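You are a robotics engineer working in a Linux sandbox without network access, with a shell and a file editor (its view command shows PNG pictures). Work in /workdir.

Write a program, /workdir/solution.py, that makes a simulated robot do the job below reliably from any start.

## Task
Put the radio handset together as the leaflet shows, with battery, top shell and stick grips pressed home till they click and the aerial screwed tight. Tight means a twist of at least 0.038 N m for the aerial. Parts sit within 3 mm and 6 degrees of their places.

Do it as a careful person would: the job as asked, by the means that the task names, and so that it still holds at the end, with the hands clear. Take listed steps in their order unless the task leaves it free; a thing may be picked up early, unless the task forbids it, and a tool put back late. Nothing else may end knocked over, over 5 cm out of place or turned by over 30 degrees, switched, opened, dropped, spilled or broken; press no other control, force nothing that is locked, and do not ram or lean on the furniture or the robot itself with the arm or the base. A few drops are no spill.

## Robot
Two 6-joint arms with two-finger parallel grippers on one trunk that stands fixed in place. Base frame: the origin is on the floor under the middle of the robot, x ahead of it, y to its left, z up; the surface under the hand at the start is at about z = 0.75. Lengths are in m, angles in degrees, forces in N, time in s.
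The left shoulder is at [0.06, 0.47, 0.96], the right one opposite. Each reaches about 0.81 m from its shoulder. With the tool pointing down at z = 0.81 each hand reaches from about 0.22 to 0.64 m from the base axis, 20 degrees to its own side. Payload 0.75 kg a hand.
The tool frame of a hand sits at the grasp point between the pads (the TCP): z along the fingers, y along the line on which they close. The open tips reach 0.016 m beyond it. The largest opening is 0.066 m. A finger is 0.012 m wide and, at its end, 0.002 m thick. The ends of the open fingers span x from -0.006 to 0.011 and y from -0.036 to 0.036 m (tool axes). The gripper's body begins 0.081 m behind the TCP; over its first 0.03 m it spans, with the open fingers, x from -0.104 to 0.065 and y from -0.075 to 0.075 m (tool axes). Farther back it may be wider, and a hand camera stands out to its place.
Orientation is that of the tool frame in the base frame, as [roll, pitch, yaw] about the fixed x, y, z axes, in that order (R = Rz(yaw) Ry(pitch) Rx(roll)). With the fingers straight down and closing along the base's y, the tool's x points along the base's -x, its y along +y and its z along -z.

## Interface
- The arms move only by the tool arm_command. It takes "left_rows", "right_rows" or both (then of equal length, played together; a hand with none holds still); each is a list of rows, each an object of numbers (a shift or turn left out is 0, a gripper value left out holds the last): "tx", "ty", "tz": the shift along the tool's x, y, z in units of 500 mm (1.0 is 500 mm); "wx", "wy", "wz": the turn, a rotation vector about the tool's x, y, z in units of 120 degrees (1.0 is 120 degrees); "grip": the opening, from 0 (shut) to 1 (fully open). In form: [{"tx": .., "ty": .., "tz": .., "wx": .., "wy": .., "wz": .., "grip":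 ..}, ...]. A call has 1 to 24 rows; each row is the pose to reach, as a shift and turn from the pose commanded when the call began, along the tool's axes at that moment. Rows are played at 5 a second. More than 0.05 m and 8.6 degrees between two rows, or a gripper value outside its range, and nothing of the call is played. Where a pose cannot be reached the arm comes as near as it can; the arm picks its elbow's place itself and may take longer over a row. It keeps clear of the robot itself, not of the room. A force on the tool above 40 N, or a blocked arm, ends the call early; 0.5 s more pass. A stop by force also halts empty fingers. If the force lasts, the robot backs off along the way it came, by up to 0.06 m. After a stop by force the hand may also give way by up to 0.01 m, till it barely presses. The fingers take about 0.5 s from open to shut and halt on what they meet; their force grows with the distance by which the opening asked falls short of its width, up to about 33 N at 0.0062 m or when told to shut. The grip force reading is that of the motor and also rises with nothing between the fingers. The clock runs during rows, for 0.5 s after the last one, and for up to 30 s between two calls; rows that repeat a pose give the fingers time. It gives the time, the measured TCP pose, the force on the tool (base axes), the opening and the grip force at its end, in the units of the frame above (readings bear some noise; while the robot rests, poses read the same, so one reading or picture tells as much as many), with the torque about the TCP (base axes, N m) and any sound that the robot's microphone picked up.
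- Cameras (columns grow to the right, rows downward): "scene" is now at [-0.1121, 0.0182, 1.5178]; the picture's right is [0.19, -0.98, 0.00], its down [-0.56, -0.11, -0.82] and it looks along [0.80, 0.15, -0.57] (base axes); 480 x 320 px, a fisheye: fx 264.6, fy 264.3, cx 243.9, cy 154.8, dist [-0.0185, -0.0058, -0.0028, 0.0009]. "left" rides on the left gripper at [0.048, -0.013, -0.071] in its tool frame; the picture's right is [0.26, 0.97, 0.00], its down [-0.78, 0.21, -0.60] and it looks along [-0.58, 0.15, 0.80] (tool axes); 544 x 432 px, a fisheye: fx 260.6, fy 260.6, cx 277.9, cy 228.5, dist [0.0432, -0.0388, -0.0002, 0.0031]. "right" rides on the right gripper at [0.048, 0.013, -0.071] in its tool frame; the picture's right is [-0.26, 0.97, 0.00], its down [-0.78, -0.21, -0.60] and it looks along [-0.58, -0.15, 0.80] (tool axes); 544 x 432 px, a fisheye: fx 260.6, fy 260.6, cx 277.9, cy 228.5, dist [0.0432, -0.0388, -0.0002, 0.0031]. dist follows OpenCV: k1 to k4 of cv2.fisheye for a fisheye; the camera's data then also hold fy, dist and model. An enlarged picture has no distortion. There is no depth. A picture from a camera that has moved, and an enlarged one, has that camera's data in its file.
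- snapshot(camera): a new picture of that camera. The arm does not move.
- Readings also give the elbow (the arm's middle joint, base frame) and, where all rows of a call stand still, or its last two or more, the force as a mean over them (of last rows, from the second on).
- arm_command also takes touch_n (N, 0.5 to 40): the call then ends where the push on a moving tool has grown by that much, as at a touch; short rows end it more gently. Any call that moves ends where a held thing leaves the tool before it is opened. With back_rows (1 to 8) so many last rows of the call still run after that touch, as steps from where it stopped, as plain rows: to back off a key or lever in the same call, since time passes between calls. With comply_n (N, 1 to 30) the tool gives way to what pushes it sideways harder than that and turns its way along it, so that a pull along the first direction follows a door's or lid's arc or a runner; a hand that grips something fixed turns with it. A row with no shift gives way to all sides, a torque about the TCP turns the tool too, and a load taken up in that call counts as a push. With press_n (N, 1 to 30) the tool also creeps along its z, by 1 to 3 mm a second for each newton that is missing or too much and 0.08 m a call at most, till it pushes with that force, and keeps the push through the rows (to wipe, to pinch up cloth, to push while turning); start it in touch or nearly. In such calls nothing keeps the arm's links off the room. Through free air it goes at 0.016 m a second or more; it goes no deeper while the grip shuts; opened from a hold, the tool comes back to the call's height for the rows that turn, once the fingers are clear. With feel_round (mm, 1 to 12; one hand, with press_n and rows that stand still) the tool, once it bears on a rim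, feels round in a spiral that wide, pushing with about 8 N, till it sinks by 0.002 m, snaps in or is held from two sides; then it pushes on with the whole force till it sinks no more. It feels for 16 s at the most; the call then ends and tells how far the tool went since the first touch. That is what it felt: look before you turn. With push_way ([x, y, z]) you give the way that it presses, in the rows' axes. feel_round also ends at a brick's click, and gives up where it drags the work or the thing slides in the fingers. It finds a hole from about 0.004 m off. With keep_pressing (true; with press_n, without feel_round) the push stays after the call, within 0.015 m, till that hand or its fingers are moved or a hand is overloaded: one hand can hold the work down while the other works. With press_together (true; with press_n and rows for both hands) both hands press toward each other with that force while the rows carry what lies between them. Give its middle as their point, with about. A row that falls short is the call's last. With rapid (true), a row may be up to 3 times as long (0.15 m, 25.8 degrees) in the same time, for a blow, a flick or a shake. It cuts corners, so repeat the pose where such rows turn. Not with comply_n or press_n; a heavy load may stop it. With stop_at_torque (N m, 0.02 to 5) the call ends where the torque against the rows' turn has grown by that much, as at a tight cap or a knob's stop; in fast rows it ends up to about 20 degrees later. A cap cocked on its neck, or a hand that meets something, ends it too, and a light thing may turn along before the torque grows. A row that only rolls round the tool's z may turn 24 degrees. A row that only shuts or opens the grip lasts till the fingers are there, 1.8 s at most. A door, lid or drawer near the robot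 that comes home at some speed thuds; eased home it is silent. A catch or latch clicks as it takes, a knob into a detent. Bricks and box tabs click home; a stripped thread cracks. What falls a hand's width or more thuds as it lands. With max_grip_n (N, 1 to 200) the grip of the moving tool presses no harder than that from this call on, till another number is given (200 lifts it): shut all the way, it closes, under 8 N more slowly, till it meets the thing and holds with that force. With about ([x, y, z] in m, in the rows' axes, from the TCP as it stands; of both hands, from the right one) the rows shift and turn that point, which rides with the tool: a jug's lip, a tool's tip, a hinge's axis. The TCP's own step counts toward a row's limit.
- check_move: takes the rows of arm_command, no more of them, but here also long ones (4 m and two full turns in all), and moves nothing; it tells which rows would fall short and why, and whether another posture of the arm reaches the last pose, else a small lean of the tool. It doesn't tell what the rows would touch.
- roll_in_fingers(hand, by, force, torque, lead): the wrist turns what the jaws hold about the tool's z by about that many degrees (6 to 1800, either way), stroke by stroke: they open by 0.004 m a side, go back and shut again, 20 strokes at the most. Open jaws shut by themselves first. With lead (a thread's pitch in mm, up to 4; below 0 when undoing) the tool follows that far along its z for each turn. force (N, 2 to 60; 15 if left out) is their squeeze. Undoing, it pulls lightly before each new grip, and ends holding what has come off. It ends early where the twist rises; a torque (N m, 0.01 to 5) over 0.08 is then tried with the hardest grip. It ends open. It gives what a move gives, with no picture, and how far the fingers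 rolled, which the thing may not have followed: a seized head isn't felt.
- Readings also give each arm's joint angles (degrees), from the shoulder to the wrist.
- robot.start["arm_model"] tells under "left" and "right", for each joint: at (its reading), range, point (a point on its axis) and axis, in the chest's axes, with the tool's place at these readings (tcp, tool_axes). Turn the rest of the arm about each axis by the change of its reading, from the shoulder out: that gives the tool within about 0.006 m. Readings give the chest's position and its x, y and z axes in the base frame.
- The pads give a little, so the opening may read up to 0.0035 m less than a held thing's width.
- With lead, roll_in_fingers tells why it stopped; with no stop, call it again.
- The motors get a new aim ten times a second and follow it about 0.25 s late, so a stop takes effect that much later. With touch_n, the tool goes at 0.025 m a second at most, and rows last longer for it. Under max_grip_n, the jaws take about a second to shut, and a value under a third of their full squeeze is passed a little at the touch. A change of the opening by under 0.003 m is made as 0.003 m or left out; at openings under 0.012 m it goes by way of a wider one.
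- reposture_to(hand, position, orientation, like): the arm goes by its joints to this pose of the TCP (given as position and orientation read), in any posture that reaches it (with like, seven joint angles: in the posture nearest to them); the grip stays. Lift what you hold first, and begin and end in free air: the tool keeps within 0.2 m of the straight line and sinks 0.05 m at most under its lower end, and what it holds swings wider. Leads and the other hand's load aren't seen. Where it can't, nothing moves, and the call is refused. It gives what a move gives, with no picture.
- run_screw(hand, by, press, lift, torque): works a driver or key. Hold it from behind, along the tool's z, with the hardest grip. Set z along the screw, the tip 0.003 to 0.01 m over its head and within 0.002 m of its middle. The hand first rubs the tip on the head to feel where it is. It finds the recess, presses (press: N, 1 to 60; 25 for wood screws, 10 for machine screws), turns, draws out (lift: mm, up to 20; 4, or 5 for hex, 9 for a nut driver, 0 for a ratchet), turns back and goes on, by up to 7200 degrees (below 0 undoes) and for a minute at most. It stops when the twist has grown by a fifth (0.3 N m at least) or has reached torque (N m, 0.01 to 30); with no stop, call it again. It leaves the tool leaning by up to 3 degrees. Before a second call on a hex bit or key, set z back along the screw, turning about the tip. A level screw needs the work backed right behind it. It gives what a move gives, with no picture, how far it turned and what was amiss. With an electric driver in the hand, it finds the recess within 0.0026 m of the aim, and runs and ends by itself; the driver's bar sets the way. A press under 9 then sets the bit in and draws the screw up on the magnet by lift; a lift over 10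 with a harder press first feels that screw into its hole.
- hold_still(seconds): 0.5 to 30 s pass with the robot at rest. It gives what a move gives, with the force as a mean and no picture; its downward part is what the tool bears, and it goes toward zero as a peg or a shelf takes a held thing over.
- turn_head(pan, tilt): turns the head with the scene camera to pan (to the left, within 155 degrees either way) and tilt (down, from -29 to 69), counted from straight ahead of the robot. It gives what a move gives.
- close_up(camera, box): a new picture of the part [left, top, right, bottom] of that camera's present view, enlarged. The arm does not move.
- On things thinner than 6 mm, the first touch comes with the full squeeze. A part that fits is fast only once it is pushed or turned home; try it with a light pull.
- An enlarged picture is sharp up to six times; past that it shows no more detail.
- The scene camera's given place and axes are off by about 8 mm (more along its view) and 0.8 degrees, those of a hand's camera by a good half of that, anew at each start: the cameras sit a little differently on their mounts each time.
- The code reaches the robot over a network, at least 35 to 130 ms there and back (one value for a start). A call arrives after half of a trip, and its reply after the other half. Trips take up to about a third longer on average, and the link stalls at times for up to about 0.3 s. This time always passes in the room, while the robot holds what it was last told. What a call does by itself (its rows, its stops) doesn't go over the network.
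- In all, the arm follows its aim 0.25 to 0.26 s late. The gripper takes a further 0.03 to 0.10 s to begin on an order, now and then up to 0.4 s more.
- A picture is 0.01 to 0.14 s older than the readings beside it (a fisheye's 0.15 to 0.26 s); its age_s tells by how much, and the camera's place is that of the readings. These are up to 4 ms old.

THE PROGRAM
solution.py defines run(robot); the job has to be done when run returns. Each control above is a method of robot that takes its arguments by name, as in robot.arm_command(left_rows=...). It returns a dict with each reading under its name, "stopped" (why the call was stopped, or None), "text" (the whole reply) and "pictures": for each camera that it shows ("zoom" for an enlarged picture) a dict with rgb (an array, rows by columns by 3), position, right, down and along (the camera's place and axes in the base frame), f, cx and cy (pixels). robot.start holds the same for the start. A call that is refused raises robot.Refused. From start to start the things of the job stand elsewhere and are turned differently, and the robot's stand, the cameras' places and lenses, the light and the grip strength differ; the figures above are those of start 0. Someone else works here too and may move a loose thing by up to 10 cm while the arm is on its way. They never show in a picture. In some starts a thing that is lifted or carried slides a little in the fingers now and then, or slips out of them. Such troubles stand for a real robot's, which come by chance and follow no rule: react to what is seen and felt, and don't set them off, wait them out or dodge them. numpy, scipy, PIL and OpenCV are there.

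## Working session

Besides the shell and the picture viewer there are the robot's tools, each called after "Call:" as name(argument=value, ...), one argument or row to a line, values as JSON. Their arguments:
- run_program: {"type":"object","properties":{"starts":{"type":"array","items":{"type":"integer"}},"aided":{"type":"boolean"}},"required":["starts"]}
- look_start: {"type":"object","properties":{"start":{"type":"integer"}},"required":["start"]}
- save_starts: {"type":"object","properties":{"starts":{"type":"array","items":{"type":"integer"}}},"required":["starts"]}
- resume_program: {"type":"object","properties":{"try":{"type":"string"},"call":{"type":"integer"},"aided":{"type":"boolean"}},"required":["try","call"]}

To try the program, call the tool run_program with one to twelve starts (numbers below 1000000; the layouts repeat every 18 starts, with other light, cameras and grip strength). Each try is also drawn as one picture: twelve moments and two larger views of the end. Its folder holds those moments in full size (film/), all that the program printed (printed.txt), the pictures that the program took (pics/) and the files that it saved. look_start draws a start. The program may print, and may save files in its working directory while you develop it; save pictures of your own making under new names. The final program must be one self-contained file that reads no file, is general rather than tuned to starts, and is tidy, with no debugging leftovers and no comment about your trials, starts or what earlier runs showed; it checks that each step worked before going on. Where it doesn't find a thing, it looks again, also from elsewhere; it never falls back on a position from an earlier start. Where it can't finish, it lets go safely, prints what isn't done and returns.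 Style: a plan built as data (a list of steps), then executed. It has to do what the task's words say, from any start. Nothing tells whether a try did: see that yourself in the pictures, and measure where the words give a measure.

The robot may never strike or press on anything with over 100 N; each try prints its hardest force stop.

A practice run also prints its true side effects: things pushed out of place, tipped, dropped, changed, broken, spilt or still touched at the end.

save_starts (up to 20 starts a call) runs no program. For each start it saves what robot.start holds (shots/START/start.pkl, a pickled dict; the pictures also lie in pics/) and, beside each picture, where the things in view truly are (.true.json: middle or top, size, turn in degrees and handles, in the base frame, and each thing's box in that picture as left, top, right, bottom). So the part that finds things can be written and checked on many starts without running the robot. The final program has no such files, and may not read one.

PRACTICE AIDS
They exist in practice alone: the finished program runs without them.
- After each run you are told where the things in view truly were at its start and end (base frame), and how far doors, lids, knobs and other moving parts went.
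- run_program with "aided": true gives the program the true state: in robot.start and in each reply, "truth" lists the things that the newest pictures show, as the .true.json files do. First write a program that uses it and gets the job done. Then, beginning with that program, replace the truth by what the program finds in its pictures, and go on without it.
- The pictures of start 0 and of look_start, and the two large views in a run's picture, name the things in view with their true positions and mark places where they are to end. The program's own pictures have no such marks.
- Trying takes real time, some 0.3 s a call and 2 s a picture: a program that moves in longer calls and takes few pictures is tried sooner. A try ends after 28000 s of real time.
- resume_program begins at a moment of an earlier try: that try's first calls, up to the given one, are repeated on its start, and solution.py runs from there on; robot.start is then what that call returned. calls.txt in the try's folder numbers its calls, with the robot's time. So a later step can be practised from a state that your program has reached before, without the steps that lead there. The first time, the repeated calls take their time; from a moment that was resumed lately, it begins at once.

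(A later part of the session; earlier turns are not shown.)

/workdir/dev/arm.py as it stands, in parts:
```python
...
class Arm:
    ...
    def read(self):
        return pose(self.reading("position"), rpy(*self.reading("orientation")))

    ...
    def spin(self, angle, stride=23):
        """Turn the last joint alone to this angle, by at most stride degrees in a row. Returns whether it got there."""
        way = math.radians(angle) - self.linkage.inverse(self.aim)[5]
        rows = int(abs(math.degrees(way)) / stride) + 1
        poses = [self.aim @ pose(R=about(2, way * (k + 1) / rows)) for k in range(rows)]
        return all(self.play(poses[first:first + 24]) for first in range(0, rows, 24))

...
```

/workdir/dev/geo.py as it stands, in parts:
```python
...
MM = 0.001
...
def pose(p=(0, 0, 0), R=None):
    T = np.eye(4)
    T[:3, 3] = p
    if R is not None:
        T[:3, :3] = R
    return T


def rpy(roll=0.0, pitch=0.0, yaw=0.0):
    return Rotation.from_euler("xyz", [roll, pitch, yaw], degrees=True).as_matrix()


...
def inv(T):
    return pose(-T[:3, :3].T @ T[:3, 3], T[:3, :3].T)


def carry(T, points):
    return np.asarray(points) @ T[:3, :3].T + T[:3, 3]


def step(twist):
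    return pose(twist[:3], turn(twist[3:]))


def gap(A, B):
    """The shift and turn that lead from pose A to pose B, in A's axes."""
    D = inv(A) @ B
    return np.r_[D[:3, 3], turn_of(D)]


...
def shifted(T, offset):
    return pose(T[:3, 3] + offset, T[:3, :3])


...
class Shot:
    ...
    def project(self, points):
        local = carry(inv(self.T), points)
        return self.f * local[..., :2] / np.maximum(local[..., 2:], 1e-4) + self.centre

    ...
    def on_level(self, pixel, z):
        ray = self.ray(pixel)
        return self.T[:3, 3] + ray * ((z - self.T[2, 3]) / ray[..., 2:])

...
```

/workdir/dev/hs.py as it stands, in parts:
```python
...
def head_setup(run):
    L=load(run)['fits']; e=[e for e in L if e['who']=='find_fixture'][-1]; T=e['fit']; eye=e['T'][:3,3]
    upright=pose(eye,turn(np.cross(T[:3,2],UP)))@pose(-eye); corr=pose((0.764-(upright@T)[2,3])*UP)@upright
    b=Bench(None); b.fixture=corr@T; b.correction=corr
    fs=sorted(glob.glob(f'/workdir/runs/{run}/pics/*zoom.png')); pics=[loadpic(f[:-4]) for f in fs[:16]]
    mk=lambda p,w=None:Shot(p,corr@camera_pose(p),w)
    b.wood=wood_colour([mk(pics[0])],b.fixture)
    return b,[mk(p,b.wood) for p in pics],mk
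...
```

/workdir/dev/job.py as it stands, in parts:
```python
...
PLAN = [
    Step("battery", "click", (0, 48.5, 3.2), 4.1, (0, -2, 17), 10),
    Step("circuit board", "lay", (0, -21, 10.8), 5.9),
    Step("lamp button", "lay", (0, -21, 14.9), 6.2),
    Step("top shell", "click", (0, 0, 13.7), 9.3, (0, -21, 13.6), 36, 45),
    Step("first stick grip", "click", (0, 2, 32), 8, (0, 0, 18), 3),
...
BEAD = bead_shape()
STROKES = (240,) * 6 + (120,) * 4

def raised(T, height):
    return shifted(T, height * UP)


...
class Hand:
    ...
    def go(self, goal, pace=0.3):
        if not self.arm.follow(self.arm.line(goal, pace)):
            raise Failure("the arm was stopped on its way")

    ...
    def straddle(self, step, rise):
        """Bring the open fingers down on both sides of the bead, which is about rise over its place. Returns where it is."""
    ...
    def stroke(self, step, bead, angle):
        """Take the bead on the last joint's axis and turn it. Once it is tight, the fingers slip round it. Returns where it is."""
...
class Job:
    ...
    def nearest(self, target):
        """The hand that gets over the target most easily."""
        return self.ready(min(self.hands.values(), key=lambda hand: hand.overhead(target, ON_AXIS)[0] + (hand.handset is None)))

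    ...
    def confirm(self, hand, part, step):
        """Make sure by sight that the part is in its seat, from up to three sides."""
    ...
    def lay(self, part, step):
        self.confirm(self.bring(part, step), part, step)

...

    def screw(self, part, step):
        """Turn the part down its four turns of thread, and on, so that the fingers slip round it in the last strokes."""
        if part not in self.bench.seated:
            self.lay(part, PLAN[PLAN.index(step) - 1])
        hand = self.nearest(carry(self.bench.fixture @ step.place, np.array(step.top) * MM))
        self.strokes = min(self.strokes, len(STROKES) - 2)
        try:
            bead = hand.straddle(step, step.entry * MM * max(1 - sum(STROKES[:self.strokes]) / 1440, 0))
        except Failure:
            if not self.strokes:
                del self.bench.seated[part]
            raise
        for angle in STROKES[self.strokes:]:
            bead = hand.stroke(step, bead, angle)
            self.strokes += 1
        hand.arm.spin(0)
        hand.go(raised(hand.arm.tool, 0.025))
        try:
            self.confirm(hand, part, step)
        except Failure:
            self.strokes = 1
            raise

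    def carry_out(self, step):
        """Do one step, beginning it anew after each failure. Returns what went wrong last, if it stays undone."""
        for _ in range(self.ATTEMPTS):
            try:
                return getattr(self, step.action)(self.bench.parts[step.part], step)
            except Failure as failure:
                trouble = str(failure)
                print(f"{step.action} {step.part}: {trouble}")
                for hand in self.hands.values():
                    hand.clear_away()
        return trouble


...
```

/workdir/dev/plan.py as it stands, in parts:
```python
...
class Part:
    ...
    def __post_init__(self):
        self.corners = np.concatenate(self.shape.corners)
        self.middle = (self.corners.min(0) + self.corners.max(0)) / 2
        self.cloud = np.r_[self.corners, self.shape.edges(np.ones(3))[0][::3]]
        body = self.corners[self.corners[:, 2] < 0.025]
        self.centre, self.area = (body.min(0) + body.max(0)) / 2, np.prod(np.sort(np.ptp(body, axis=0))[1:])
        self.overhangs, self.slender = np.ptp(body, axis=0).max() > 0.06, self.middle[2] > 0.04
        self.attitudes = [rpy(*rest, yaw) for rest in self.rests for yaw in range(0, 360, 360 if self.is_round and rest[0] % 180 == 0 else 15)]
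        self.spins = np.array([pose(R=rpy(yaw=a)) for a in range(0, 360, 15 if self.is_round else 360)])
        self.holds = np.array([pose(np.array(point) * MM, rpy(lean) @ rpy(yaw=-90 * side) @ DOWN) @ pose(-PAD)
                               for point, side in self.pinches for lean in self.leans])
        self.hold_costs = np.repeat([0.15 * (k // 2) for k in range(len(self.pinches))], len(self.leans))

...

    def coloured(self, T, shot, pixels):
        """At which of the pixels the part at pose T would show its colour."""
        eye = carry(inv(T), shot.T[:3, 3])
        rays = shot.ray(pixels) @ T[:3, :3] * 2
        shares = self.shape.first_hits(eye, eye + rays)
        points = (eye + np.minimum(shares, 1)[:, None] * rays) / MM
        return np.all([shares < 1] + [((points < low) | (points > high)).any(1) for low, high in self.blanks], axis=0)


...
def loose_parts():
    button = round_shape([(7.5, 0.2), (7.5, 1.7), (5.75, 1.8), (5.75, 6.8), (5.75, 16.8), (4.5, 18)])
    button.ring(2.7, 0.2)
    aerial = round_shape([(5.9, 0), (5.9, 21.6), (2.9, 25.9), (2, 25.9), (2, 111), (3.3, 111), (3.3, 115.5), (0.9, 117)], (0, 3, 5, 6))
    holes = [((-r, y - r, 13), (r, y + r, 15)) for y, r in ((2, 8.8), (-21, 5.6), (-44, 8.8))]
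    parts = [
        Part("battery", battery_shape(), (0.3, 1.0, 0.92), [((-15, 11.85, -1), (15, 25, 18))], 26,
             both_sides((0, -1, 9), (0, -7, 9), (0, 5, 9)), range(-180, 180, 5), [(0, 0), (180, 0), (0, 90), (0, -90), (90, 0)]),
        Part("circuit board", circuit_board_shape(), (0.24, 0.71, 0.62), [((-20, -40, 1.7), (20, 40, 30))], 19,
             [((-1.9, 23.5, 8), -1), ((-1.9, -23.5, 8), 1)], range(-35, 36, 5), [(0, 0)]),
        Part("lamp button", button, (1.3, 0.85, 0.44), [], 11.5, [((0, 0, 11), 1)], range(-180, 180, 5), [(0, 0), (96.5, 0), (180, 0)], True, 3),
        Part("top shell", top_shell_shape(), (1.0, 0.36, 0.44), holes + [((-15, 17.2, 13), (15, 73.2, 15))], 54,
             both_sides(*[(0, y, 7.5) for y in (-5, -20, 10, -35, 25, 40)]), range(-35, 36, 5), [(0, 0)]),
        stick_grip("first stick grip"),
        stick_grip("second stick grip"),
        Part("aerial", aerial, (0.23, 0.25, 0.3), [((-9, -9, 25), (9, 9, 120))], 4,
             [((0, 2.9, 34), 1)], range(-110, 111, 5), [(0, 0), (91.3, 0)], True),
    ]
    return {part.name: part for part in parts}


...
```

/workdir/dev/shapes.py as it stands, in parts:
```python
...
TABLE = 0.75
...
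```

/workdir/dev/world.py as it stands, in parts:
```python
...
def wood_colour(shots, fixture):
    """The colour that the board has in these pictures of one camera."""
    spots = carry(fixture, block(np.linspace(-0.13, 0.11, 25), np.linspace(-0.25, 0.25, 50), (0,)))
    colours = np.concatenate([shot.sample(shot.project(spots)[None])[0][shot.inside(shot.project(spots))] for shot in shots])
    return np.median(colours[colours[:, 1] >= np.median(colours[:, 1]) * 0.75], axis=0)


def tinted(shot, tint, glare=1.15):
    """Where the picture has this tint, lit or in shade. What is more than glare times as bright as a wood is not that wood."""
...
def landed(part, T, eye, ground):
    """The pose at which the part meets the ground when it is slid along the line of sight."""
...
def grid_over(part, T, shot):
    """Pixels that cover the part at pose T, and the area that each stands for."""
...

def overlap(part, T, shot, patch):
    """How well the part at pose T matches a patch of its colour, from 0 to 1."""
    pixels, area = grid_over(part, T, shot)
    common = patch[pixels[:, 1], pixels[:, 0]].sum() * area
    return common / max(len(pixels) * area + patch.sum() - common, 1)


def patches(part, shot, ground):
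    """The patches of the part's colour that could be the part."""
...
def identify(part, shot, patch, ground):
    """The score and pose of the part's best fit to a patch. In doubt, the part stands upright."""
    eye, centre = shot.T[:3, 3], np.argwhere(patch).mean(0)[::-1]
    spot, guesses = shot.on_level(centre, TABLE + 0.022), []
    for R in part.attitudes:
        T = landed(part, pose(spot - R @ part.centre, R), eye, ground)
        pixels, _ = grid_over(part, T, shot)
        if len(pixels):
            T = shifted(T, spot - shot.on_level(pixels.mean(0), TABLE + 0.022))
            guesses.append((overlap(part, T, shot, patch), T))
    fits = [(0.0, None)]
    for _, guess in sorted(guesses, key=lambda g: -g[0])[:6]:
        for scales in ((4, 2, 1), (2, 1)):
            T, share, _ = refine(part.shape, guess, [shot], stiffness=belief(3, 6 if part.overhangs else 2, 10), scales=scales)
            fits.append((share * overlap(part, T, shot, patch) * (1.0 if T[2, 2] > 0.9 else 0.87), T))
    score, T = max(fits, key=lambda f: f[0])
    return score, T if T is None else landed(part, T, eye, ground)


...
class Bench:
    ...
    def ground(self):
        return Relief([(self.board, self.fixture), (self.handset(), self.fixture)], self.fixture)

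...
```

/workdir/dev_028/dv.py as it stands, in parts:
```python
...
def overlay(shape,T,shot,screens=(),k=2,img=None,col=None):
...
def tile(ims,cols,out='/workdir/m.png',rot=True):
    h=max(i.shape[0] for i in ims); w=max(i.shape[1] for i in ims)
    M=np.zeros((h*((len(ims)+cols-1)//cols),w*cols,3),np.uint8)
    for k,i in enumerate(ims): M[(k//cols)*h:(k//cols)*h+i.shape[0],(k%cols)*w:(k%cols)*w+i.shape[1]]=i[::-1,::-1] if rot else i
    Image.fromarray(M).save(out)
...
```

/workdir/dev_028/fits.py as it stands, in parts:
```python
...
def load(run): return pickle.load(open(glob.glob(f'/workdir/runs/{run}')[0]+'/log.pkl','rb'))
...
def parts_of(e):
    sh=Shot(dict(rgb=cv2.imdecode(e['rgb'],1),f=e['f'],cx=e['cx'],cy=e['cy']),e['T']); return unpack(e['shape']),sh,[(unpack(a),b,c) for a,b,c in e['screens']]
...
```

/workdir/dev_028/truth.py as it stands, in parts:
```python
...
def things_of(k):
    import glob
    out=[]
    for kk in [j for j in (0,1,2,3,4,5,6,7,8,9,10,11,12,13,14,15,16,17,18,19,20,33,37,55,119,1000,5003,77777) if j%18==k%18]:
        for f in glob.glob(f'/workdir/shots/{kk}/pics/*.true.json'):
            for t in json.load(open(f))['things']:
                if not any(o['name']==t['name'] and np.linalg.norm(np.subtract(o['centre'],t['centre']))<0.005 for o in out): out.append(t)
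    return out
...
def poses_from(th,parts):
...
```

```bash
cd /workdir/dev; python3 - <<'E'
s=open('job.py').read()
old=s[s.index("    def screw(self"):s.index("    def carry_out(self")]
new='''    def screw(self, part, step):
        """Turn the part down its four turns of thread, and on, so that the fingers slip round it in the last strokes."""
        if part not in self.bench.seated:
            self.lay(part, PLAN[PLAN.index(step) - 1])
        hand = self.nearest(carry(self.bench.fixture @ step.place, np.array(step.top) * MM))
        try:
            bead = hand.straddle(step, step.entry * MM * max(1 - sum(STROKES[:self.strokes]) / THREAD, 0))
        except Failure:
            if not self.strokes:
                del self.bench.seated[part]
            raise
        for angle in STROKES[min(self.strokes % len(STROKES), len(STROKES) - 2):]:
            bead = hand.stroke(step, bead, angle)
            self.strokes += 1
        hand.arm.spin(0)
        hand.go(raised(hand.arm.tool, 0.025))
        self.confirm(hand, part, step)

'''
s=s.replace(old,new)
s=s.replace("STROKES = (240,) * 6 + (120,) * 4","THREAD, STROKES = 4 * 360, (240,) * 6 + (120,) * 4")
open('job.py','w').write(s)
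E
./b dbg.py
```

```text
(no output)
```

Call:
run_program(
  starts=[203,204,206,208],
)

```text
start 203: the program ran to its end; ended at 725 s after 390 calls; force stops 0; side effects: none; picture: runs/035_start203/film.png
truly, at the start (base frame, m): circuit board middle [0.4, 0.27, 0.786], turned -90.0 degrees; lamp button middle [0.426, 0.073, 0.773], turned -33.0 degrees; block battery middle [0.257, 0.276, 0.773], turned 45.0 degrees; top shell middle [0.43, -0.072, 0.771], turned -90.0 degrees; stick grip middle [0.251, -0.105, 0.773], turned -35.0 degrees; stick grip middle [0.278, -0.173, 0.759], turned 111.0 degrees; aerial middle [0.325, -0.122, 0.822], turned -90.0 degrees; lower shell middle [0.365, 0.1, 0.781], turned -90.0 degrees; handset job board middle [0.355, 0.1, 0.761], turned -90.0 degrees; plush flower middle [0.592, -0.099, 0.768]; artificial plant middle [0.583, 0.034, 0.781], turned -129.0 degrees; striped plush pig middle [0.684, -0.101, 0.776]; drive stick middle [0.712, -0.154, 0.787], turned to -0.0 degrees (shut 0.0, open 25.0); radio handset leaflet middle [0.618, 0.481, 0.883], turned -92.0 degrees
truly, at the end (base frame, m): circuit board middle [0.365, 0.078, 0.789], turned -90.0 degrees; lamp button middle [0.366, 0.078, 0.788], turned -36.0 degrees; block battery middle [0.365, 0.149, 0.776], turned -90.0 degrees; top shell middle [0.365, 0.1, 0.785], turned -90.0 degrees; stick grip middle [0.365, 0.101, 0.805], turned -21.0 degrees; stick grip middle [0.365, 0.055, 0.805], turned 71.0 degrees; aerial middle [0.365, 0.031, 0.851], turned -60.0 degrees; radio handset leaflet middle [0.618, 0.481, 0.883], turned -92.0 degrees
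truly, parts that move: drive stick turns from 0 (shut) to 25 (open) degrees: -0 at the start, -0 to -0 on the way, -0 at the end; light button slides from 0 (shut) to 3 (open) mm: -0 at the start, -0 to -0 on the way, -0 at the end; front wheels turns from 0 (shut) to 360 (open) degrees: 0 at the start, 0 to 0 on the way, 0 at the end
click top shell: the top shell is not where it was
The handset is put together.

start 204: the program ran to its end; ended at 795 s after 445 calls; force stops 0; side effects: none; picture: runs/035_start204/film.png
truly, at the start (base frame, m): circuit board middle [0.45, 0.17, 0.786], turned -90.0 degrees; block battery middle [0.329, 0.098, 0.773], turned -52.0 degrees; top shell middle [0.455, -0.215, 0.771], turned -88.0 degrees; stick grip middle [0.392, 0.194, 0.773], turned 36.0 degrees; stick grip middle [0.3, -0.204, 0.773], turned 33.0 degrees; aerial middle [0.375, -0.222, 0.822], turned -90.0 degrees; lower shell middle [0.415, 0.0, 0.781], turned -90.0 degrees; handset job board middle [0.405, 0.0, 0.761], turned -90.0 degrees; radio handset leaflet middle [0.666, 0.387, 0.883], turned -88.0 degrees
truly, at the end (base frame, m): circuit board middle [0.415, -0.021, 0.789], turned -90.0 degrees; lamp button middle [0.415, -0.021, 0.788], turned 62.0 degrees; block battery middle [0.415, 0.049, 0.776], turned -90.0 degrees; top shell middle [0.415, 0.0, 0.785], turned -90.0 degrees; stick grip middle [0.415, 0.002, 0.805], turned -44.0 degrees; stick grip middle [0.415, -0.044, 0.805], turned 26.0 degrees; aerial middle [0.415, -0.069, 0.851], turned -85.0 degrees
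truly, parts that move: light button slides from 0 (shut) to 3 (open) mm: -0 at the start, -0 to -0 on the way, -0 at the end; drive stick turns from 0 (shut) to 25 (open) degrees: -0 at the start, -0 to -0 on the way, -0 at the end; front wheels turns from 0 (shut) to 360 (open) degrees: 0 at the start, 0 to 0 on the way, 0 at the end; rear wheels turns from 0 (shut) to 360 (open) degrees: 0 at the start, 0 to 0 on the way, 0 at the end
click battery: the battery is not where it was
The handset is put together.

start 206: the program ran to its end; ended at 442 s after 255 calls; force stops 2, the hardest at 40 N; side effects: none; picture: runs/035_start206/film.png
truly, at the start (base frame, m): circuit board middle [0.4, 0.12, 0.786], turned -90.0 degrees; lamp button middle [0.446, 0.043, 0.773], turned -18.0 degrees; block battery middle [0.266, -0.08, 0.773], turned 76.0 degrees; top shell middle [0.43, -0.239, 0.771], turned 69.0 degrees; stick grip middle [0.25, 0.003, 0.773], turned -144.0 degrees; stick grip middle [0.288, -0.34, 0.759], turned -45.0 degrees; aerial middle [0.325, -0.272, 0.822], turned -90.0 degrees; lower shell middle [0.365, -0.05, 0.781], turned -90.0 degrees; handset job board middle [0.355, -0.05, 0.761], turned -90.0 degrees; radio handset leaflet middle [0.61, 0.341, 0.883], turned -86.0 degrees; artificial plant middle [0.583, -0.116, 0.781], turned -129.0 degrees; plush flower middle [0.592, -0.249, 0.768]
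truly, at the end (base frame, m): circuit board middle [0.4, 0.12, 0.786], turned -90.0 degrees; lamp button middle [0.446, 0.043, 0.773], turned -18.0 degrees; block battery middle [0.364, -0.005, 0.776], turned 90.0 degrees; top shell middle [0.43, -0.239, 0.771], turned 69.0 degrees; stick grip middle [0.25, 0.003, 0.773], turned -144.0 degrees; stick grip middle [0.288, -0.34, 0.759], turned -45.0 degrees; aerial middle [0.325, -0.272, 0.822], turned -90.0 degrees
truly, parts that move: drive stick turns from 0 (shut) to 25 (open) degrees: -0 at the start, -0 to -0 on the way, -0 at the end
click battery: the battery does not click home
click battery: the battery does not click home
click battery: the battery does not click home
click battery: the battery does not click home
click battery: the battery does not click home
click battery: the battery does not click home
click battery: the battery does not click home
click battery: the battery does not click home
Not done: click battery, lay circuit board, lay lamp button, click top shell, click first stick grip, click second stick grip, lay aerial, screw aerial

start 208: the program ran to its end; ended at 742 s after 404 calls; force stops 0; side effects: none; picture: runs/035_start208/film.png
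truly, at the start (base frame, m): circuit board middle [0.4, 0.22, 0.786], turned -90.0 degrees; lamp button middle [0.283, -0.041, 0.773], turned 23.0 degrees; block battery middle [0.477, 0.218, 0.773], turned -29.0 degrees; top shell middle [0.45, -0.181, 0.771], turned -23.0 degrees; stick grip middle [0.279, -0.223, 0.759], turned 30.0 degrees; stick grip middle [0.424, 0.012, 0.773], turned -149.0 degrees; aerial middle [0.325, -0.172, 0.822], turned -90.0 degrees; lower shell middle [0.365, 0.05, 0.781], turned -90.0 degrees; handset job board middle [0.355, 0.05, 0.761], turned -90.0 degrees; plush flower middle [0.592, -0.149, 0.768]; artificial plant middle [0.583, -0.016, 0.781], turned -129.0 degrees
truly, at the end (base frame, m): circuit board middle [0.365, 0.028, 0.789], turned -90.0 degrees; lamp button middle [0.365, 0.028, 0.788], turned 39.0 degrees; block battery middle [0.365, 0.099, 0.776], turned -90.0 degrees; top shell middle [0.365, 0.05, 0.785], turned -90.0 degrees; stick grip middle [0.365, 0.005, 0.805], turned -5.0 degrees; stick grip middle [0.365, 0.051, 0.805], turned -175.0 degrees; aerial middle [0.365, -0.019, 0.851], turned -81.0 degrees
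truly, parts that move: drive stick turns from 0 (shut) to 25 (open) degrees: -0 at the start, -0 to -0 on the way, -0 at the end; front wheels turns from 0 (shut) to 360 (open) degrees: 0 at the start, 0 to 0 on the way, 0 at the end; rear wheels turns from 0 (shut) to 360 (open) degrees: 0 at the start, 0 to 0 on the way, 0 at the end; light button slides from 0 (shut) to 3 (open) mm: -0 at the start, -0 to -0 on the way, -0 at the end
lay lamp button: the lamp button is not where it was
click first stick grip: the first stick grip is not where it was
The handset is put together.
```

```bash
cd /workdir/dev; grep -v " J " ../runs/035_start206/log.txt | head -70 | cut -c1-150; cat fits.py zoomfit.py
```

```text
  12.3   fit 0 find_fixture 0.79 [-1.4  1.3  1.3  0.3 -0.1 -0. ]
  12.3   fit 1 find_fixture 0.64 [-0.3 -0.4 -1.1 -0.4 -0.1 -0.2]
  12.3 ===== click battery cpu 6
  12.3  find battery (array([-96.7, -18.6,   0.4]), array([  0. ,   0. , -14.4]))
  12.3  find circuit board (array([ 35.7, 169.9,   6.7]), array([ 0. , -0. , -0.3]))
  12.3  find lamp button (array([81.5, 92.9, -0.1]), array([ 0., -0.,  0.]))
  12.3  find top shell (array([  64.9, -189.2,    0.4]), array([  0. ,   0. , 158.8]))
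  12.3  find first stick grip (array([-114.9,   52.8,    0.4]), array([-0., -0.,  0.]))
  12.3  find second stick grip (array([ -77.3, -290.5,  -13.7]), array([0., 0., 0.]))
  12.3  find aerial (array([ -39.8, -222.7,    0.2]), array([-0., -0.,  0.]))
  12.3  >> calibrate right
  41.1   fit 2 find_fingers 0.96 [-2.2 -4.4  0.5  0.4 -0.   0.3]
  41.1   fit 3 calibrate 0.69 [ 5.  -6.  -0.2 -1.5  0.  -1.3]
  47.4   fit 4 calibrate 0.71 [ 0.6  0.9  0.2 -0.1 -0.7  0. ]
  56.7   fit 5 calibrate 0.70 [-0.1  0.6 -0.2  0.5  0.5 -0. ]
  63.3   fit 6 calibrate 0.61 [-0.3  0.1 -0.1 -0.3 -0.3 -0. ]
  63.3  MOVE right True 0.0 lean 0 0
  69.4   fit 7 sight 0.70 [ 2.7 -5.6 -7.1 -0.   0.1  0.3]
  72.9   fit 8 sight 0.68 [-1.3 -2.4  5.8 -0.2 -0.1 -0.4]
  76.5   grip 0.0 -> 25.3  32.9 N
  82.6   watch 9 0.71 0.62 find [-1.4 -1.3 20.6 -1.   0.8  0. ] in hand [ 1.8  0.3 22.8]
  85.4   watch 11 0.70 0.61 find [ 0.  -0.3 10.9  0.   0.5  0.3] in hand [ 1.7  0.4 22.9]
  88.1   watch 13 0.69 0.63 find [-0.5 -3.2  6.6 -0.5  0.3  0.3] in hand [ 1.8  0.4 22.9]
  98.4     lower 5.4 short 1.1
 100.0     d [ 0.3 -0.9 -1.6]
 100.0   watch 15 0.73 0.52 find [-0.5  1.4  1.2  0.6  0.   0.3] in hand [ 1.8  0.5 22.9]
 102.2     push 16 True [-0.1 -0.6 -0.8] F [ 7.7 12.8 11.1]
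 103.5     push 20 True [-0.5 -1.4 -2. ] F [ 0.7  2.9 13.7]
 104.7     push 24 True [-0.5 -1.5 -2. ] F [ 6.2  9.8 18.2]
 105.9     push 28 True [-0.5 -1.4 -2.2] F [-1.9 -2.3 23.4]
 107.1     push 32 True [-0.4 -1.6 -2.3] F [-4.  -5.3 22.6]
 108.4     push 36 True [-0.3 -1.3 -3.4] F [ 6.7 10.1 25.5]
 109.6   watch 17 0.70 0.54 find [-0.7 -0.2  0.3 -1.7  0.8  0. ] in hand [ 2.2  0.5 20.8]
 115.1  >> press_home right
 117.4   fit 20 check 0.71 [-0.1  0.7  1.1 -1.   0.8 -0.7]
 117.4   CHECK 0.7 1.1 1.5 handset 0.58
 122.3     n [ 0.5  0.3 -0.4]
 124.3     lower 4.0 short 0.7
 125.5     push 12 True [-0.9 -2.2 -2.9] F [4.1 2.3 7. ]
 126.8     push 16 True [-1.3 -2.4 -2.9] F [-2.8 -2.3 14.1]
 128.0     push 20 True [-1.5 -2.6 -3.6] F [-0.6 -1.6 15.3]
 129.2     push 24 True [-1.4 -2.6 -3.6] F [ 2.5  4.6 18.1]
 130.4     push 28 True [-1.5 -2.6 -3.7] F [-0.8  1.7 23.1]
 131.7     push 32 True [-1.7 -2.8 -3.7] F [-3.3 -4.7 24.8]
 132.9     push 36 True [-1.6 -2.7 -3.8] F [ 2.1  5.5 33. ]
 134.2     push 40 True [-1.6 -2.8 -3.8] F [-3.2 -2.7 35.4]
 137.9   FAILURE the battery does not click home @ click carry_out new
 146.8  >> inspect right
 153.7   fit 22 check 0.80 [-0.1  0.1 -0.1  0.4  0.3  1.9]
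 153.7   CHECK 0.1 -0.1 1.9 handset 0.71
 153.7  >> press_home right
 158.5   fit 24 check 0.74 [-0.   0.  -0.  -1.8 -0.3 -0.3]
 158.5   CHECK 0.1 -0.0 1.9 handset 0.62
 163.3     n [ 0.2 -0.2  0.1]
 165.3     lower 4.0 short 0.6
 166.5     push 12 True [ 0.3 -0.7 -0.2] F [ 4.2  6.3 10.1]
 167.8     push 16 True [ 0.3 -0.9 -0.2] F [6.3 8.8 8.1]
 169.0     push 20 True [ 0.1 -1.3 -0.2] F [-2.7 -3.7 16.9]
 170.2     push 24 True [ 0.1 -1.3 -0.3] F [ 4.2  6.5 20. ]
 171.5     push 28 True [ 0.1 -1.3 -0.2] F [-1.4 -1.5 25.9]
 172.7     push 32 True [ 0.1 -1.2 -0.3] F [-5.8 -7.8 30.9]
 174.2     push 36 True [-0.  -1.3 -0.3] F [-2.  -3.1 31.7]
 175.4     push 40 True [-0.  -1.4 -0.4] F [ 5.9  8.4 25.6]
 179.2   FAILURE the battery does not click home @ click carry_out new
 188.1  >> inspect right
 195.0   fit 26 check 0.81 [-0.4 -0.4 -0.1  0.5 -0.   0.9]
 195.0   CHECK 0.6 -0.1 1.1 handset 0.66
 195.0  >> press_home right
 199.6   fit 28 check 0.76 [-0.6 -0.5  0.2 -1.7  0.1  0. ]
 199.6   CHECK 0.8 0.2 1.7 handset 0.61
from dv import *
import glob
def load(run): return pickle.load(open(glob.glob(f'/workdir/runs/{run}')[0]+'/log.pkl','rb'))
def unpack(d): s=Shape(); s.__dict__.update(d); return s
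def parts_of(e):
    sh=Shot(dict(rgb=cv2.imdecode(e['rgb'],1),f=e['f'],cx=e['cx'],cy=e['cy']),e['T']); return unpack(e['shape']),sh,[(unpack(a),b,c) for a,b,c in e['screens']]
if __name__=='__main__':
    L=load(sys.argv[1])['fits']; ims=[]
    for a in sys.argv[2:]:
        im=None
        for i in a.rstrip('r').split('+'):
            e=L[int(i)]; shape,sh,scr=parts_of(e); im=bright(sh.rgb,0.7) if a.endswith('r') else overlay(shape,e['fit'],sh,scr,k=1,img=im)
        if sh.rgb.shape[0]!=480: im=np.ascontiguousarray(im[::-1,::-1])
        cv2.putText(im,a+' '+e['who'],(3,14),0,0.5,(255,255,0)); ims.append(im)
    tile(ims,min(3,len(ims)),rot=False)
from fits import *
import os; SZ=int(os.environ.get("SZ",640)); COLS=int(os.environ.get("COLS",2))
L=load(sys.argv[1])['fits']; ims=[]
for a in sys.argv[2:]:
    im=None
    for i in a.rstrip('r').split('+'):
        e=L[int(i)]; shape,sh,scr=parts_of(e); im=bright(sh.rgb,0.7,2) if a.endswith('r') else overlay(shape,e['fit'],sh,scr,k=2,img=im)
    px=seen_edges(shape,e['fit'],sh,scr)[2]*2
    lo=np.maximum(px.min(0)-30,0).astype(int); hi=(px.max(0)+30).astype(int); im=im[lo[1]:hi[1],lo[0]:hi[0]]
    k=SZ/max(im.shape); im=cv2.resize(im,None,fx=k,fy=k,interpolation=cv2.INTER_CUBIC if k>1 else cv2.INTER_AREA)
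    if sh.rgb.shape[0]!=480: im=np.ascontiguousarray(im[::-1,::-1])
    cv2.putText(im,a+' '+e['who'],(3,14),0,0.5,(255,255,0)); ims.append(im)
tile(ims,min(COLS,len(ims)),rot=False)
```

```bash
cd /workdir/dev; SZ=400 COLS=4 python3 zoomfit.py 035_start206 7 7r 8 8r 22 22r 26 26r
```

```text
(no output)
```

View /workdir/m.png

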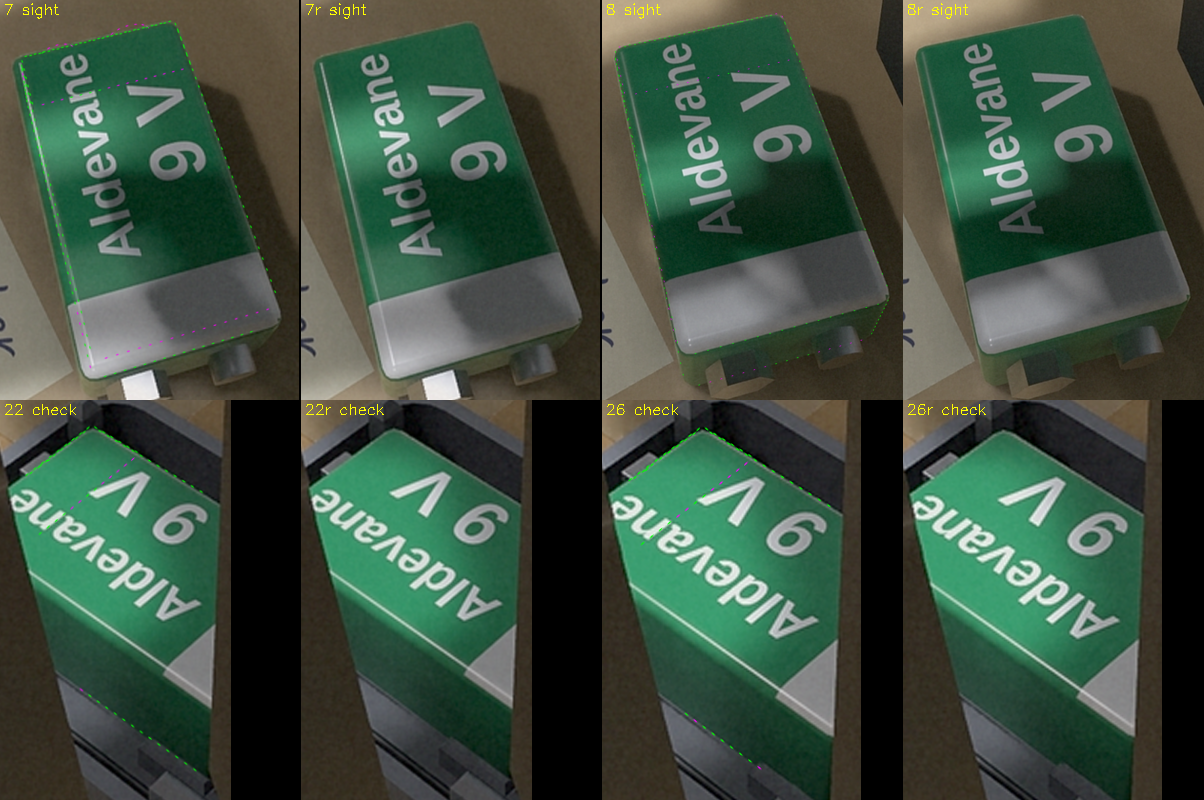

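```bash
cd /workdir/dev; grep -c "does not click home" ../runs/0[12]*/printed.txt ../runs/03*/printed.txt | grep -v ":0"; cat > t32.py <<'E'
from hs import *
import world
b,shots,mk=head_setup('035_start206'); g=b.ground(); p=b.parts['battery']; ims=[]
for k in range(3,7):
    sh=shots[k]
    for m in patches(p,sh,g):
        s,T=identify(p,sh,m,g)
        if s>0.15:
            print(k,round(s,2),np.round((inv(b.fixture)@T)[:3,3]*1e3),Rotation.from_matrix(T[:3,:3]).as_euler('xyz',degrees=True).round())
            ys,xs=np.nonzero(m); sl=(slice(max(ys.min()-25,0),ys.max()+25),slice(max(xs.min()-25,0),xs.max()+25)); im=sh.rgb.copy(); a=im[sl].copy(); im[m]=(0,0,255)
            ims+=[cv2.resize(a,(300,300),interpolation=cv2.INTER_CUBIC),cv2.resize(im[sl],(300,300),interpolation=cv2.INTER_NEAREST)]
tile(ims,4,rot=False)
E
python3 t32.py
```

```text
../runs/035_start206/printed.txt:8
3 0.33 [ 30. 177.   7.] [2. 1. 2.]
3 0.55 [-109.  -27.   14.] [-161.  -89.  -34.]
4 0.55 [-109.  -28.   14.] [-169.  -88.  -26.]
5 0.41 [-97. -19.   0.] [  0.   0. -14.]
6 0.27 [ 29. 176.   9.] [ 3. -1.  2.]
```

View /workdir/m.png

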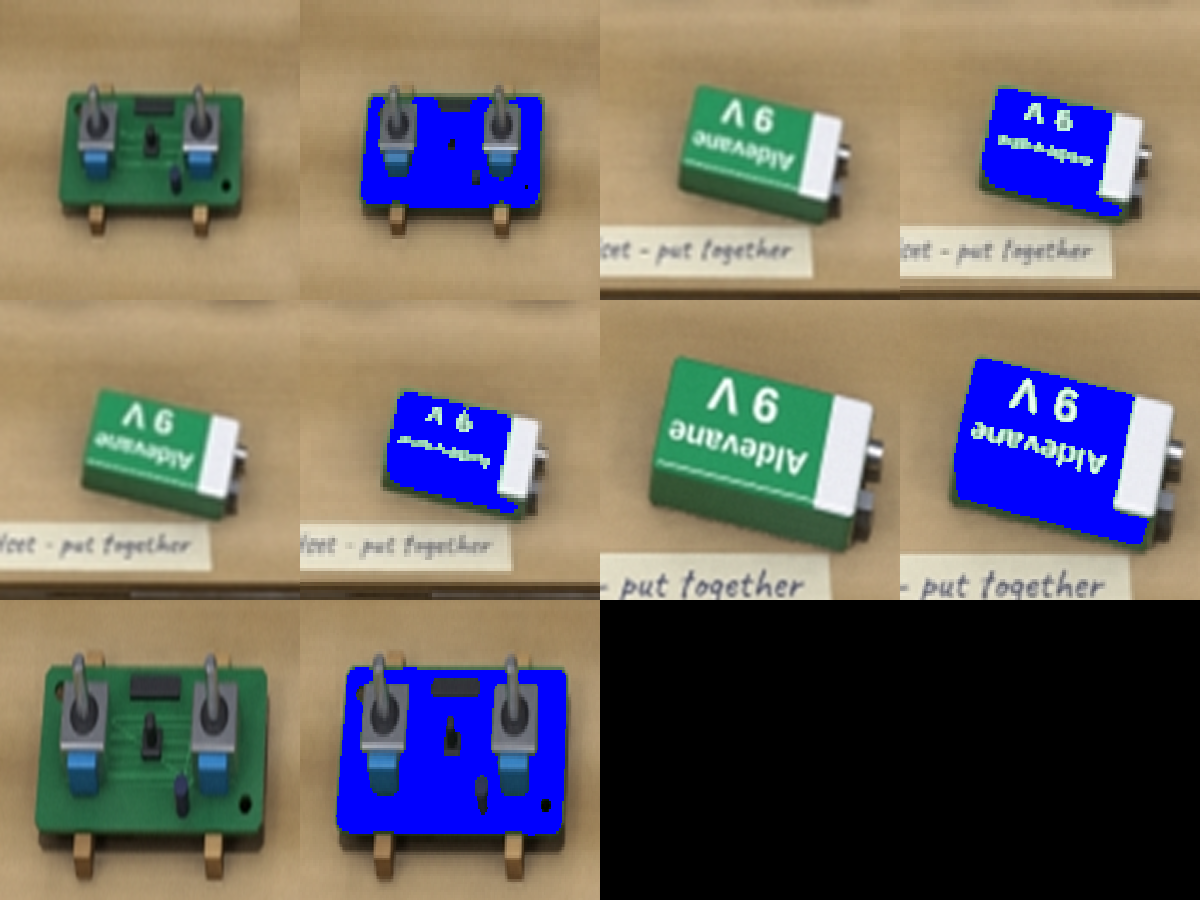

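```bash
cd /workdir/dev; python3 - <<'E'
s=open('plan.py').read()
s=s.replace("[((-15, 11.85, -1), (15, 25, 18))], 26,","[((-15, 11.85, 16.5), (15, 25, 18)), ((-15, 21, -1), (15, 25, 18))], 26,")
s=s.replace('''        self.attitudes = [rpy(*rest, yaw) for rest in self.rests for yaw in range(0, 360, 360 if self.is_round and rest[0] % 180 == 0 else 15)]
''','''        self.attitudes = [[rpy(*rest, yaw) for yaw in range(0, 360, 360 if self.is_round and rest[0] % 180 == 0 else 15)] for rest in self.rests]
''')
s=s.replace('''    def coloured(self, T, shot, pixels):
''','''    def reversed(self, T):
        """The pose end for end."""
        return T @ pose(self.centre, rpy(yaw=180)) @ pose(-self.centre)

    def coloured(self, T, shot, pixels):
''')
open('plan.py','w').write(s)
s=open('world.py').read()
old=s[s.index("    spot, guesses = shot.on_level(centre"):s.index("        for scales in ((4, 2, 1), (2, 1)):")]
new='''    spot, guesses = shot.on_level(centre, TABLE + 0.022), []
    for attitudes in part.attitudes:
        placed = []
        for R in attitudes:
            T = landed(part, pose(spot - R @ part.centre, R), eye, ground)
            pixels, _ = grid_over(part, T, shot)
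            if len(pixels):
                placed.append(shifted(T, spot - shot.on_level(pixels.mean(0), TABLE + 0.022)))
        guesses += sorted(placed, key=lambda T: -overlap(part, T, shot, patch))[:6 if part.overhangs else 2 if guesses and not part.is_round else 4]
    fits = [(0.0, None)]
    for guess in guesses:
'''
s=s.replace(old,new)
s=s.replace('''def overlap(part, T, shot, patch):
''','''def back_to_front(part, T, shot):
    """Whether the part's blanks lie at the other end than they would at pose T."""
    if part.is_round:
        return False
    colour, both, shares = tinted(shot, part.tint), (T, part.reversed(T)), []
    for one, other in (both, both[::-1]):
        pixels, _ = grid_over(part, one, shot)
        pixels = pixels[~part.coloured(other, shot, pixels)]
        shares.append(colour[pixels[:, 1], pixels[:, 0]].sum() / (len(pixels) + 10))
    return shares[1] > shares[0] + 0.3


def overlap(part, T, shot, patch):
''')
open('world.py','w').write(s)
E
cat > t33.py <<'E'
from hs import *
from truth import things_of,poses_from
import time,os
names=sys.argv[1].split(',')
for run in sys.argv[2:]:
    try: b,shots,mk=head_setup(run)
    except Exception as e: print(run,'skip'); continue
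    k=int(run.split('start')[1]); ref=loose_parts(); F,_=poses_from(things_of(k),ref); g=b.ground(); row=run
    for p in b.parts.values():
        if not any(n in p.name for n in names) or ref[p.name].pose is None: continue
        true=inv(F)@ref[p.name].pose; t=time.time(); row+=' | '+p.name[:6]
        for sh in shots[3:13]:
            if sh.T[2,3]<1.3: continue
            c=sh.project(carry(b.fixture@true,p.centre))
            for m in patches(p,sh,g):
                if np.linalg.norm(np.argwhere(m).mean(0)[::-1]-c)/sh.f>0.02: continue
                s,T=identify(p,sh,m,g)
                if T is None: continue
                U=inv(b.fixture)@T; ang=np.degrees(np.arccos(np.clip(U[:3,2]@true[:3,2],-1,1))) if p.is_round else np.degrees(np.linalg.norm(gap(U,true)[3:]))
                row+=' %.2f'%s+('(%d!)'%ang if ang>12 else '')+('B' if back_to_front(p,T,sh) else '')+('' if p.is_round or back_to_front(p,p.reversed(T),sh) else '?')
    print(row,flush=True)
E
cd ../runs; R=$(ls -d 02[5-9]_* 035_* | tr '\n' ' '); cd ../dev; python3 t33.py battery,shell,board $R
```

```text
025_start1 | batter 0.44(179!) 0.41(86!)B? 0.36(179!) 0.41(86!)B? | circui 0.62 0.71 0.72 0.32? | top sh 0.81 0.89 0.89
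026_start1 | batter 0.44(87!)B? 0.42(86!)B? 0.36(179!) 0.42(86!)B? | circui 0.63 0.64 0.65 0.47(179!)B? | top sh 0.83 0.88 0.88
027_start1 | batter 0.43(87!)B? 0.41(86!)B? 0.37(179!) 0.42(86!)B? | circui 0.63 0.67 0.67 0.46(179!)B? | top sh 0.82 0.89 0.90
028_start0 | batter 0.68 0.64 0.65 | circui 0.59 0.59 0.62 | top sh 0.74 0.37 0.81
028_start1 | batter 0.44(87!)B? 0.43(86!)B? 0.36(179!) 0.42(86!)B? | circui 0.63 0.65 0.65 0.47(179!)B? | top sh 0.82 0.89 0.88
029_start18 | batter 0.72 0.72 0.73 | circui 0.60 0.62 0.64 | top sh 0.75 0.76 0.43
029_start19 | batter 0.43(87!)B? 0.40(87!)B? 0.40(87!)B? 0.41(87!)B? | circui 0.63 0.68 0.66 0.67 | top sh 0.81 0.87 0.88
029_start21 | batter 0.35(179!) 0.34(179!)? 0.25(179!) 0.25(179!) | circui 0.59 0.61 0.65 | top sh 0.70 0.84 0.82
029_start29 | batter 0.73 0.67 0.69 | circui 0.58 0.64 0.65 0.23(179!)? | top sh 0.82 0.90 0.90
035_start203 | batter 0.44(89!)B? 0.40(179!) 0.70 | circui 0.62 0.30(179!)? 0.67 | top sh 0.81 0.90
035_start204 | batter 0.38(179!) 0.25(179!) 0.26(179!) 0.39(179!) 0.41(179!) | circui 0.63 0.70 0.73 0.72 0.69 0.72 | top sh 0.80 0.87 0.88
035_start206 | batter 0.71 0.70 0.73 0.74 | circui 0.65 0.66 0.66 | top sh 0.83 0.90 0.90
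035_start208 | batter 0.60 0.68 0.68 | circui 0.60 0.63 0.69 | top sh 0.83 0.89 0.88
```

```bash
cd /workdir/dev; cat > t32.py <<'E'
from hs import *
ims=[]
for run in sys.argv[1:]:
  b,shots,mk=head_setup(run); g=b.ground(); p=b.parts['battery']
  for k in (5,):
    sh=shots[k]
    for m in patches(p,sh,g):
        s,T=identify(p,sh,m,g)
        if s>0.15:
            print(k,round(s,2),np.round((inv(b.fixture)@T)[:3,3]*1e3),Rotation.from_matrix(T[:3,:3]).as_euler('xyz',degrees=True).round())
            ys,xs=np.nonzero(m); sl=(slice(max(ys.min()-25,0),ys.max()+25),slice(max(xs.min()-25,0),xs.max()+25)); im=sh.rgb.copy(); a=overlay(p.shape,T,sh,k=1)[sl]; im[m]=(0,0,255)
            ims+=[cv2.resize(a,(300,300),interpolation=cv2.INTER_CUBIC),cv2.resize(im[sl],(300,300),interpolation=cv2.INTER_NEAREST)]
tile(ims,4,rot=False)
E
python3 t32.py 029_start19 029_start21 035_start204 035_start203
```

```text
5 0.25 [ 29. 163.   9.] [  -3.    1. -177.]
5 0.4 [-72. 204.  25.] [ 87.   4. 120.]
5 0.25 [110.  57.   1.] [   1.   -2. -103.]
5 0.32 [ 29. 162.  25.] [ 179.    1. -179.]
5 0.28 [ 28. 163.   9.] [  -3.   -1. -177.]
5 0.25 [-80.  88.   1.] [  -1.    0. -142.]
5 0.23 [ 27. 163.   8.] [   0.   -1. -170.]
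5 0.4 [-100.  183.    2.] [ -2.  -4. -45.]
```

View /workdir/m.png

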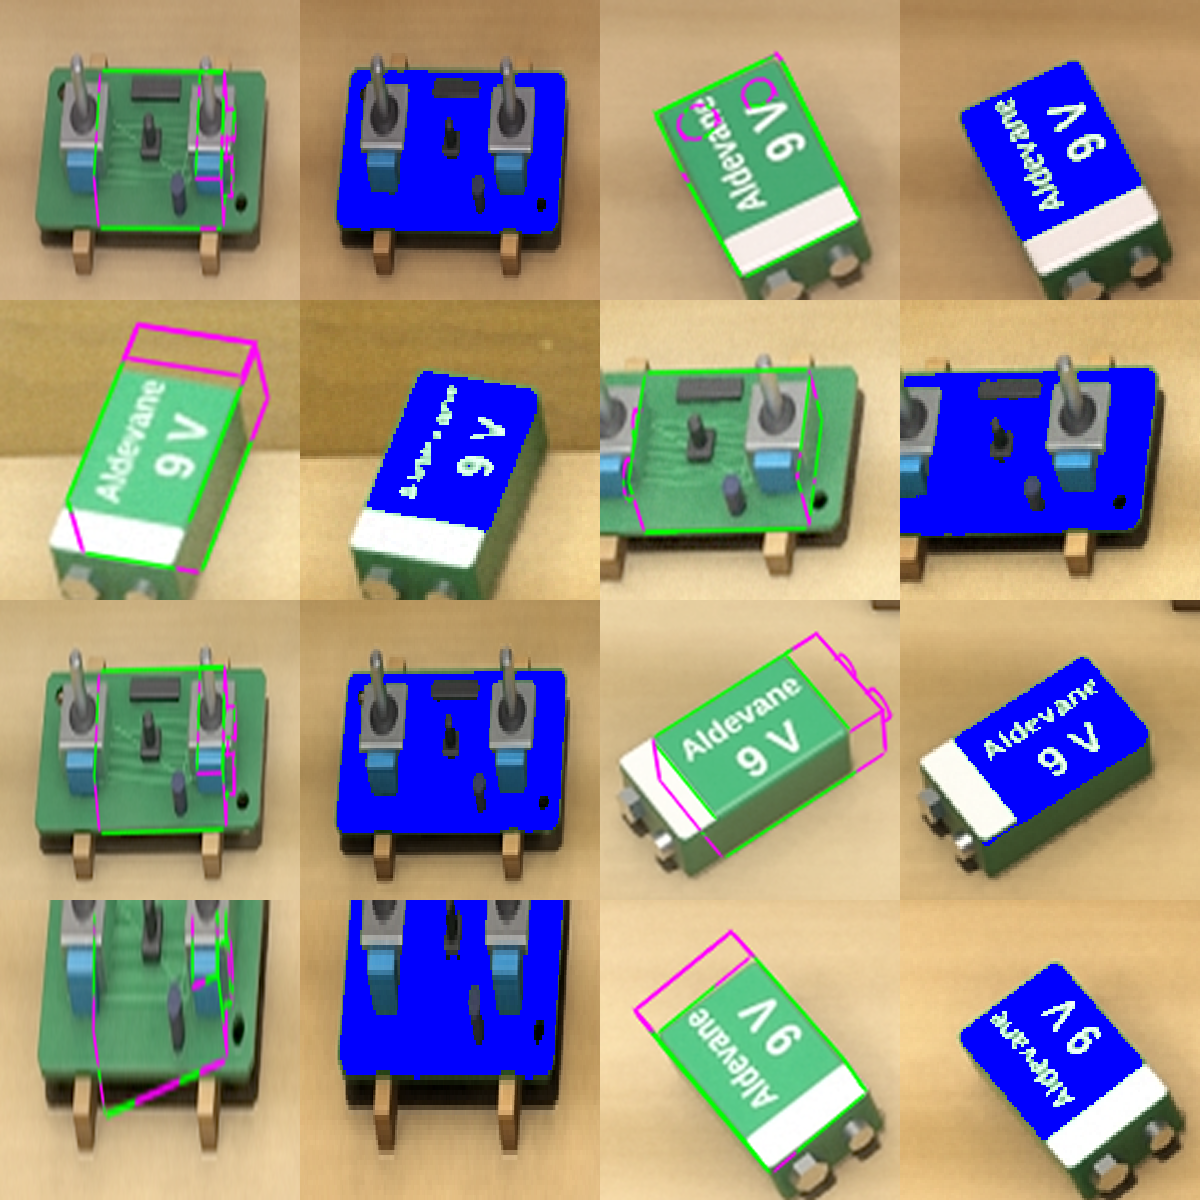

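```bash
cd /workdir/dev; python3 - <<'E'
s=open('plan.py').read()
s=s.replace("[((-15, 11.85, 16.5), (15, 25, 18)), ((-15, 21, -1), (15, 25, 18))], 26,","[((-15, 11.85, -1), (15, 25, 18))], 26,")
open('plan.py','w').write(s)
E
cd ../runs; R=$(ls -d 028_* 029_* 035_* | tr '\n' ' '); cd ../dev; python3 t33.py battery $R; ls ../runs | tr '\n' ' '
```

```text
028_start0 | batter 0.69 0.63 0.63
028_start1 | batter 0.77 0.77 0.77 0.74
029_start18 | batter 0.72 0.71 0.71
029_start19 | batter 0.73 0.73 0.74 0.72
029_start21 | batter 0.71 0.66 0.64 0.64
029_start29 | batter 0.73 0.69 0.70
035_start203 | batter 0.73 0.69 0.73
035_start204 | batter 0.63 0.59 0.59 0.61 0.61
035_start206 | batter 0.72 0.71 0.71 0.72
035_start208 | batter 0.65 0.66 0.64
002_start1 003_start0 004_start0 005_start0 006_start0 008_start0 009_start1 010_start1 011_start101 011_start102 011_start103 011_start104 011_start105 011_start106 012_start0 012_start1 012_start2 012_start3 013_start1 014_start1 015_start109 015_start110 015_start111 015_start112 015_start115 015_start117 015_start122 015_start123 016_start0 016_start2 017_start0 018_start0 019_start0 019_start2 020_start0 020_start2 021_start0 022_start1 023_start1 024_start1 025_start1 026_start1 027_start1 028_start0 028_start1 029_start18 029_start19 029_start21 029_start29 030_start0 030_start1 030_start11 030_start15 031_start0 032_start0 033_start0 034_start0 035_start203 035_start204 035_start206 035_start208 
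```

```bash
cd /workdir/dev; cat > t34.py <<'E'
from fits import *
from world import *
P=loose_parts()
def shares(part,T,shot):
    colour, both, shares = tinted(shot, part.tint), (T, part.reversed(T)), []
    for one, other in (both, both[::-1]):
        pixels, _ = grid_over(part, one, shot)
        pixels = pixels[~part.coloured(other, shot, pixels)]
        shares.append(colour[pixels[:, 1], pixels[:, 0]].sum() / (len(pixels) + 10))
    return shares
for run in sys.argv[1:]:
    L=load(run)['fits']; row=run; cal=[]; wood=None
    for i,e in enumerate(L):
        if e['who']=='find_fingers': cal=[]
        if e['who']=='calibrate':
            _,sh,_=parts_of(e); sh.T=e['guess']@inv(e['fit'])@sh.T; cal.append(sh); wood=wood_colour(cal,e['guess'])
        if e['who'] in('sight','check'):
            shape,sh,_=parts_of(e); sh.wood=wood
            p=[p for p in P.values() if len(p.shape.points)==len(shape.points)][0]
            if not p.is_round: row+=' %s%s %.1f/%.1f'%(e['who'][0],p.name[0],*shares(p,e['fit'],sh))
    print(row[:330])
E
cd ../runs; R=$(ls -d 028_* 029_* 035_* | tr '\n' ' '); cd ../dev; python3 t34.py $R
```

```text
Traceback (most recent call last):
  File "/workdir/dev/t34.py", line 19, in <module>
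    p=[p for p in P.values() if len(p.shape.points)==len(shape.points)][0]
      ~~~~~~~~~~~~~~~~~~~~~~~~~~~~~~~~~~~~~~~~~~~~~~~~~~~~~~~~~~~~~~~~~^^^
IndexError: list index out of range
```

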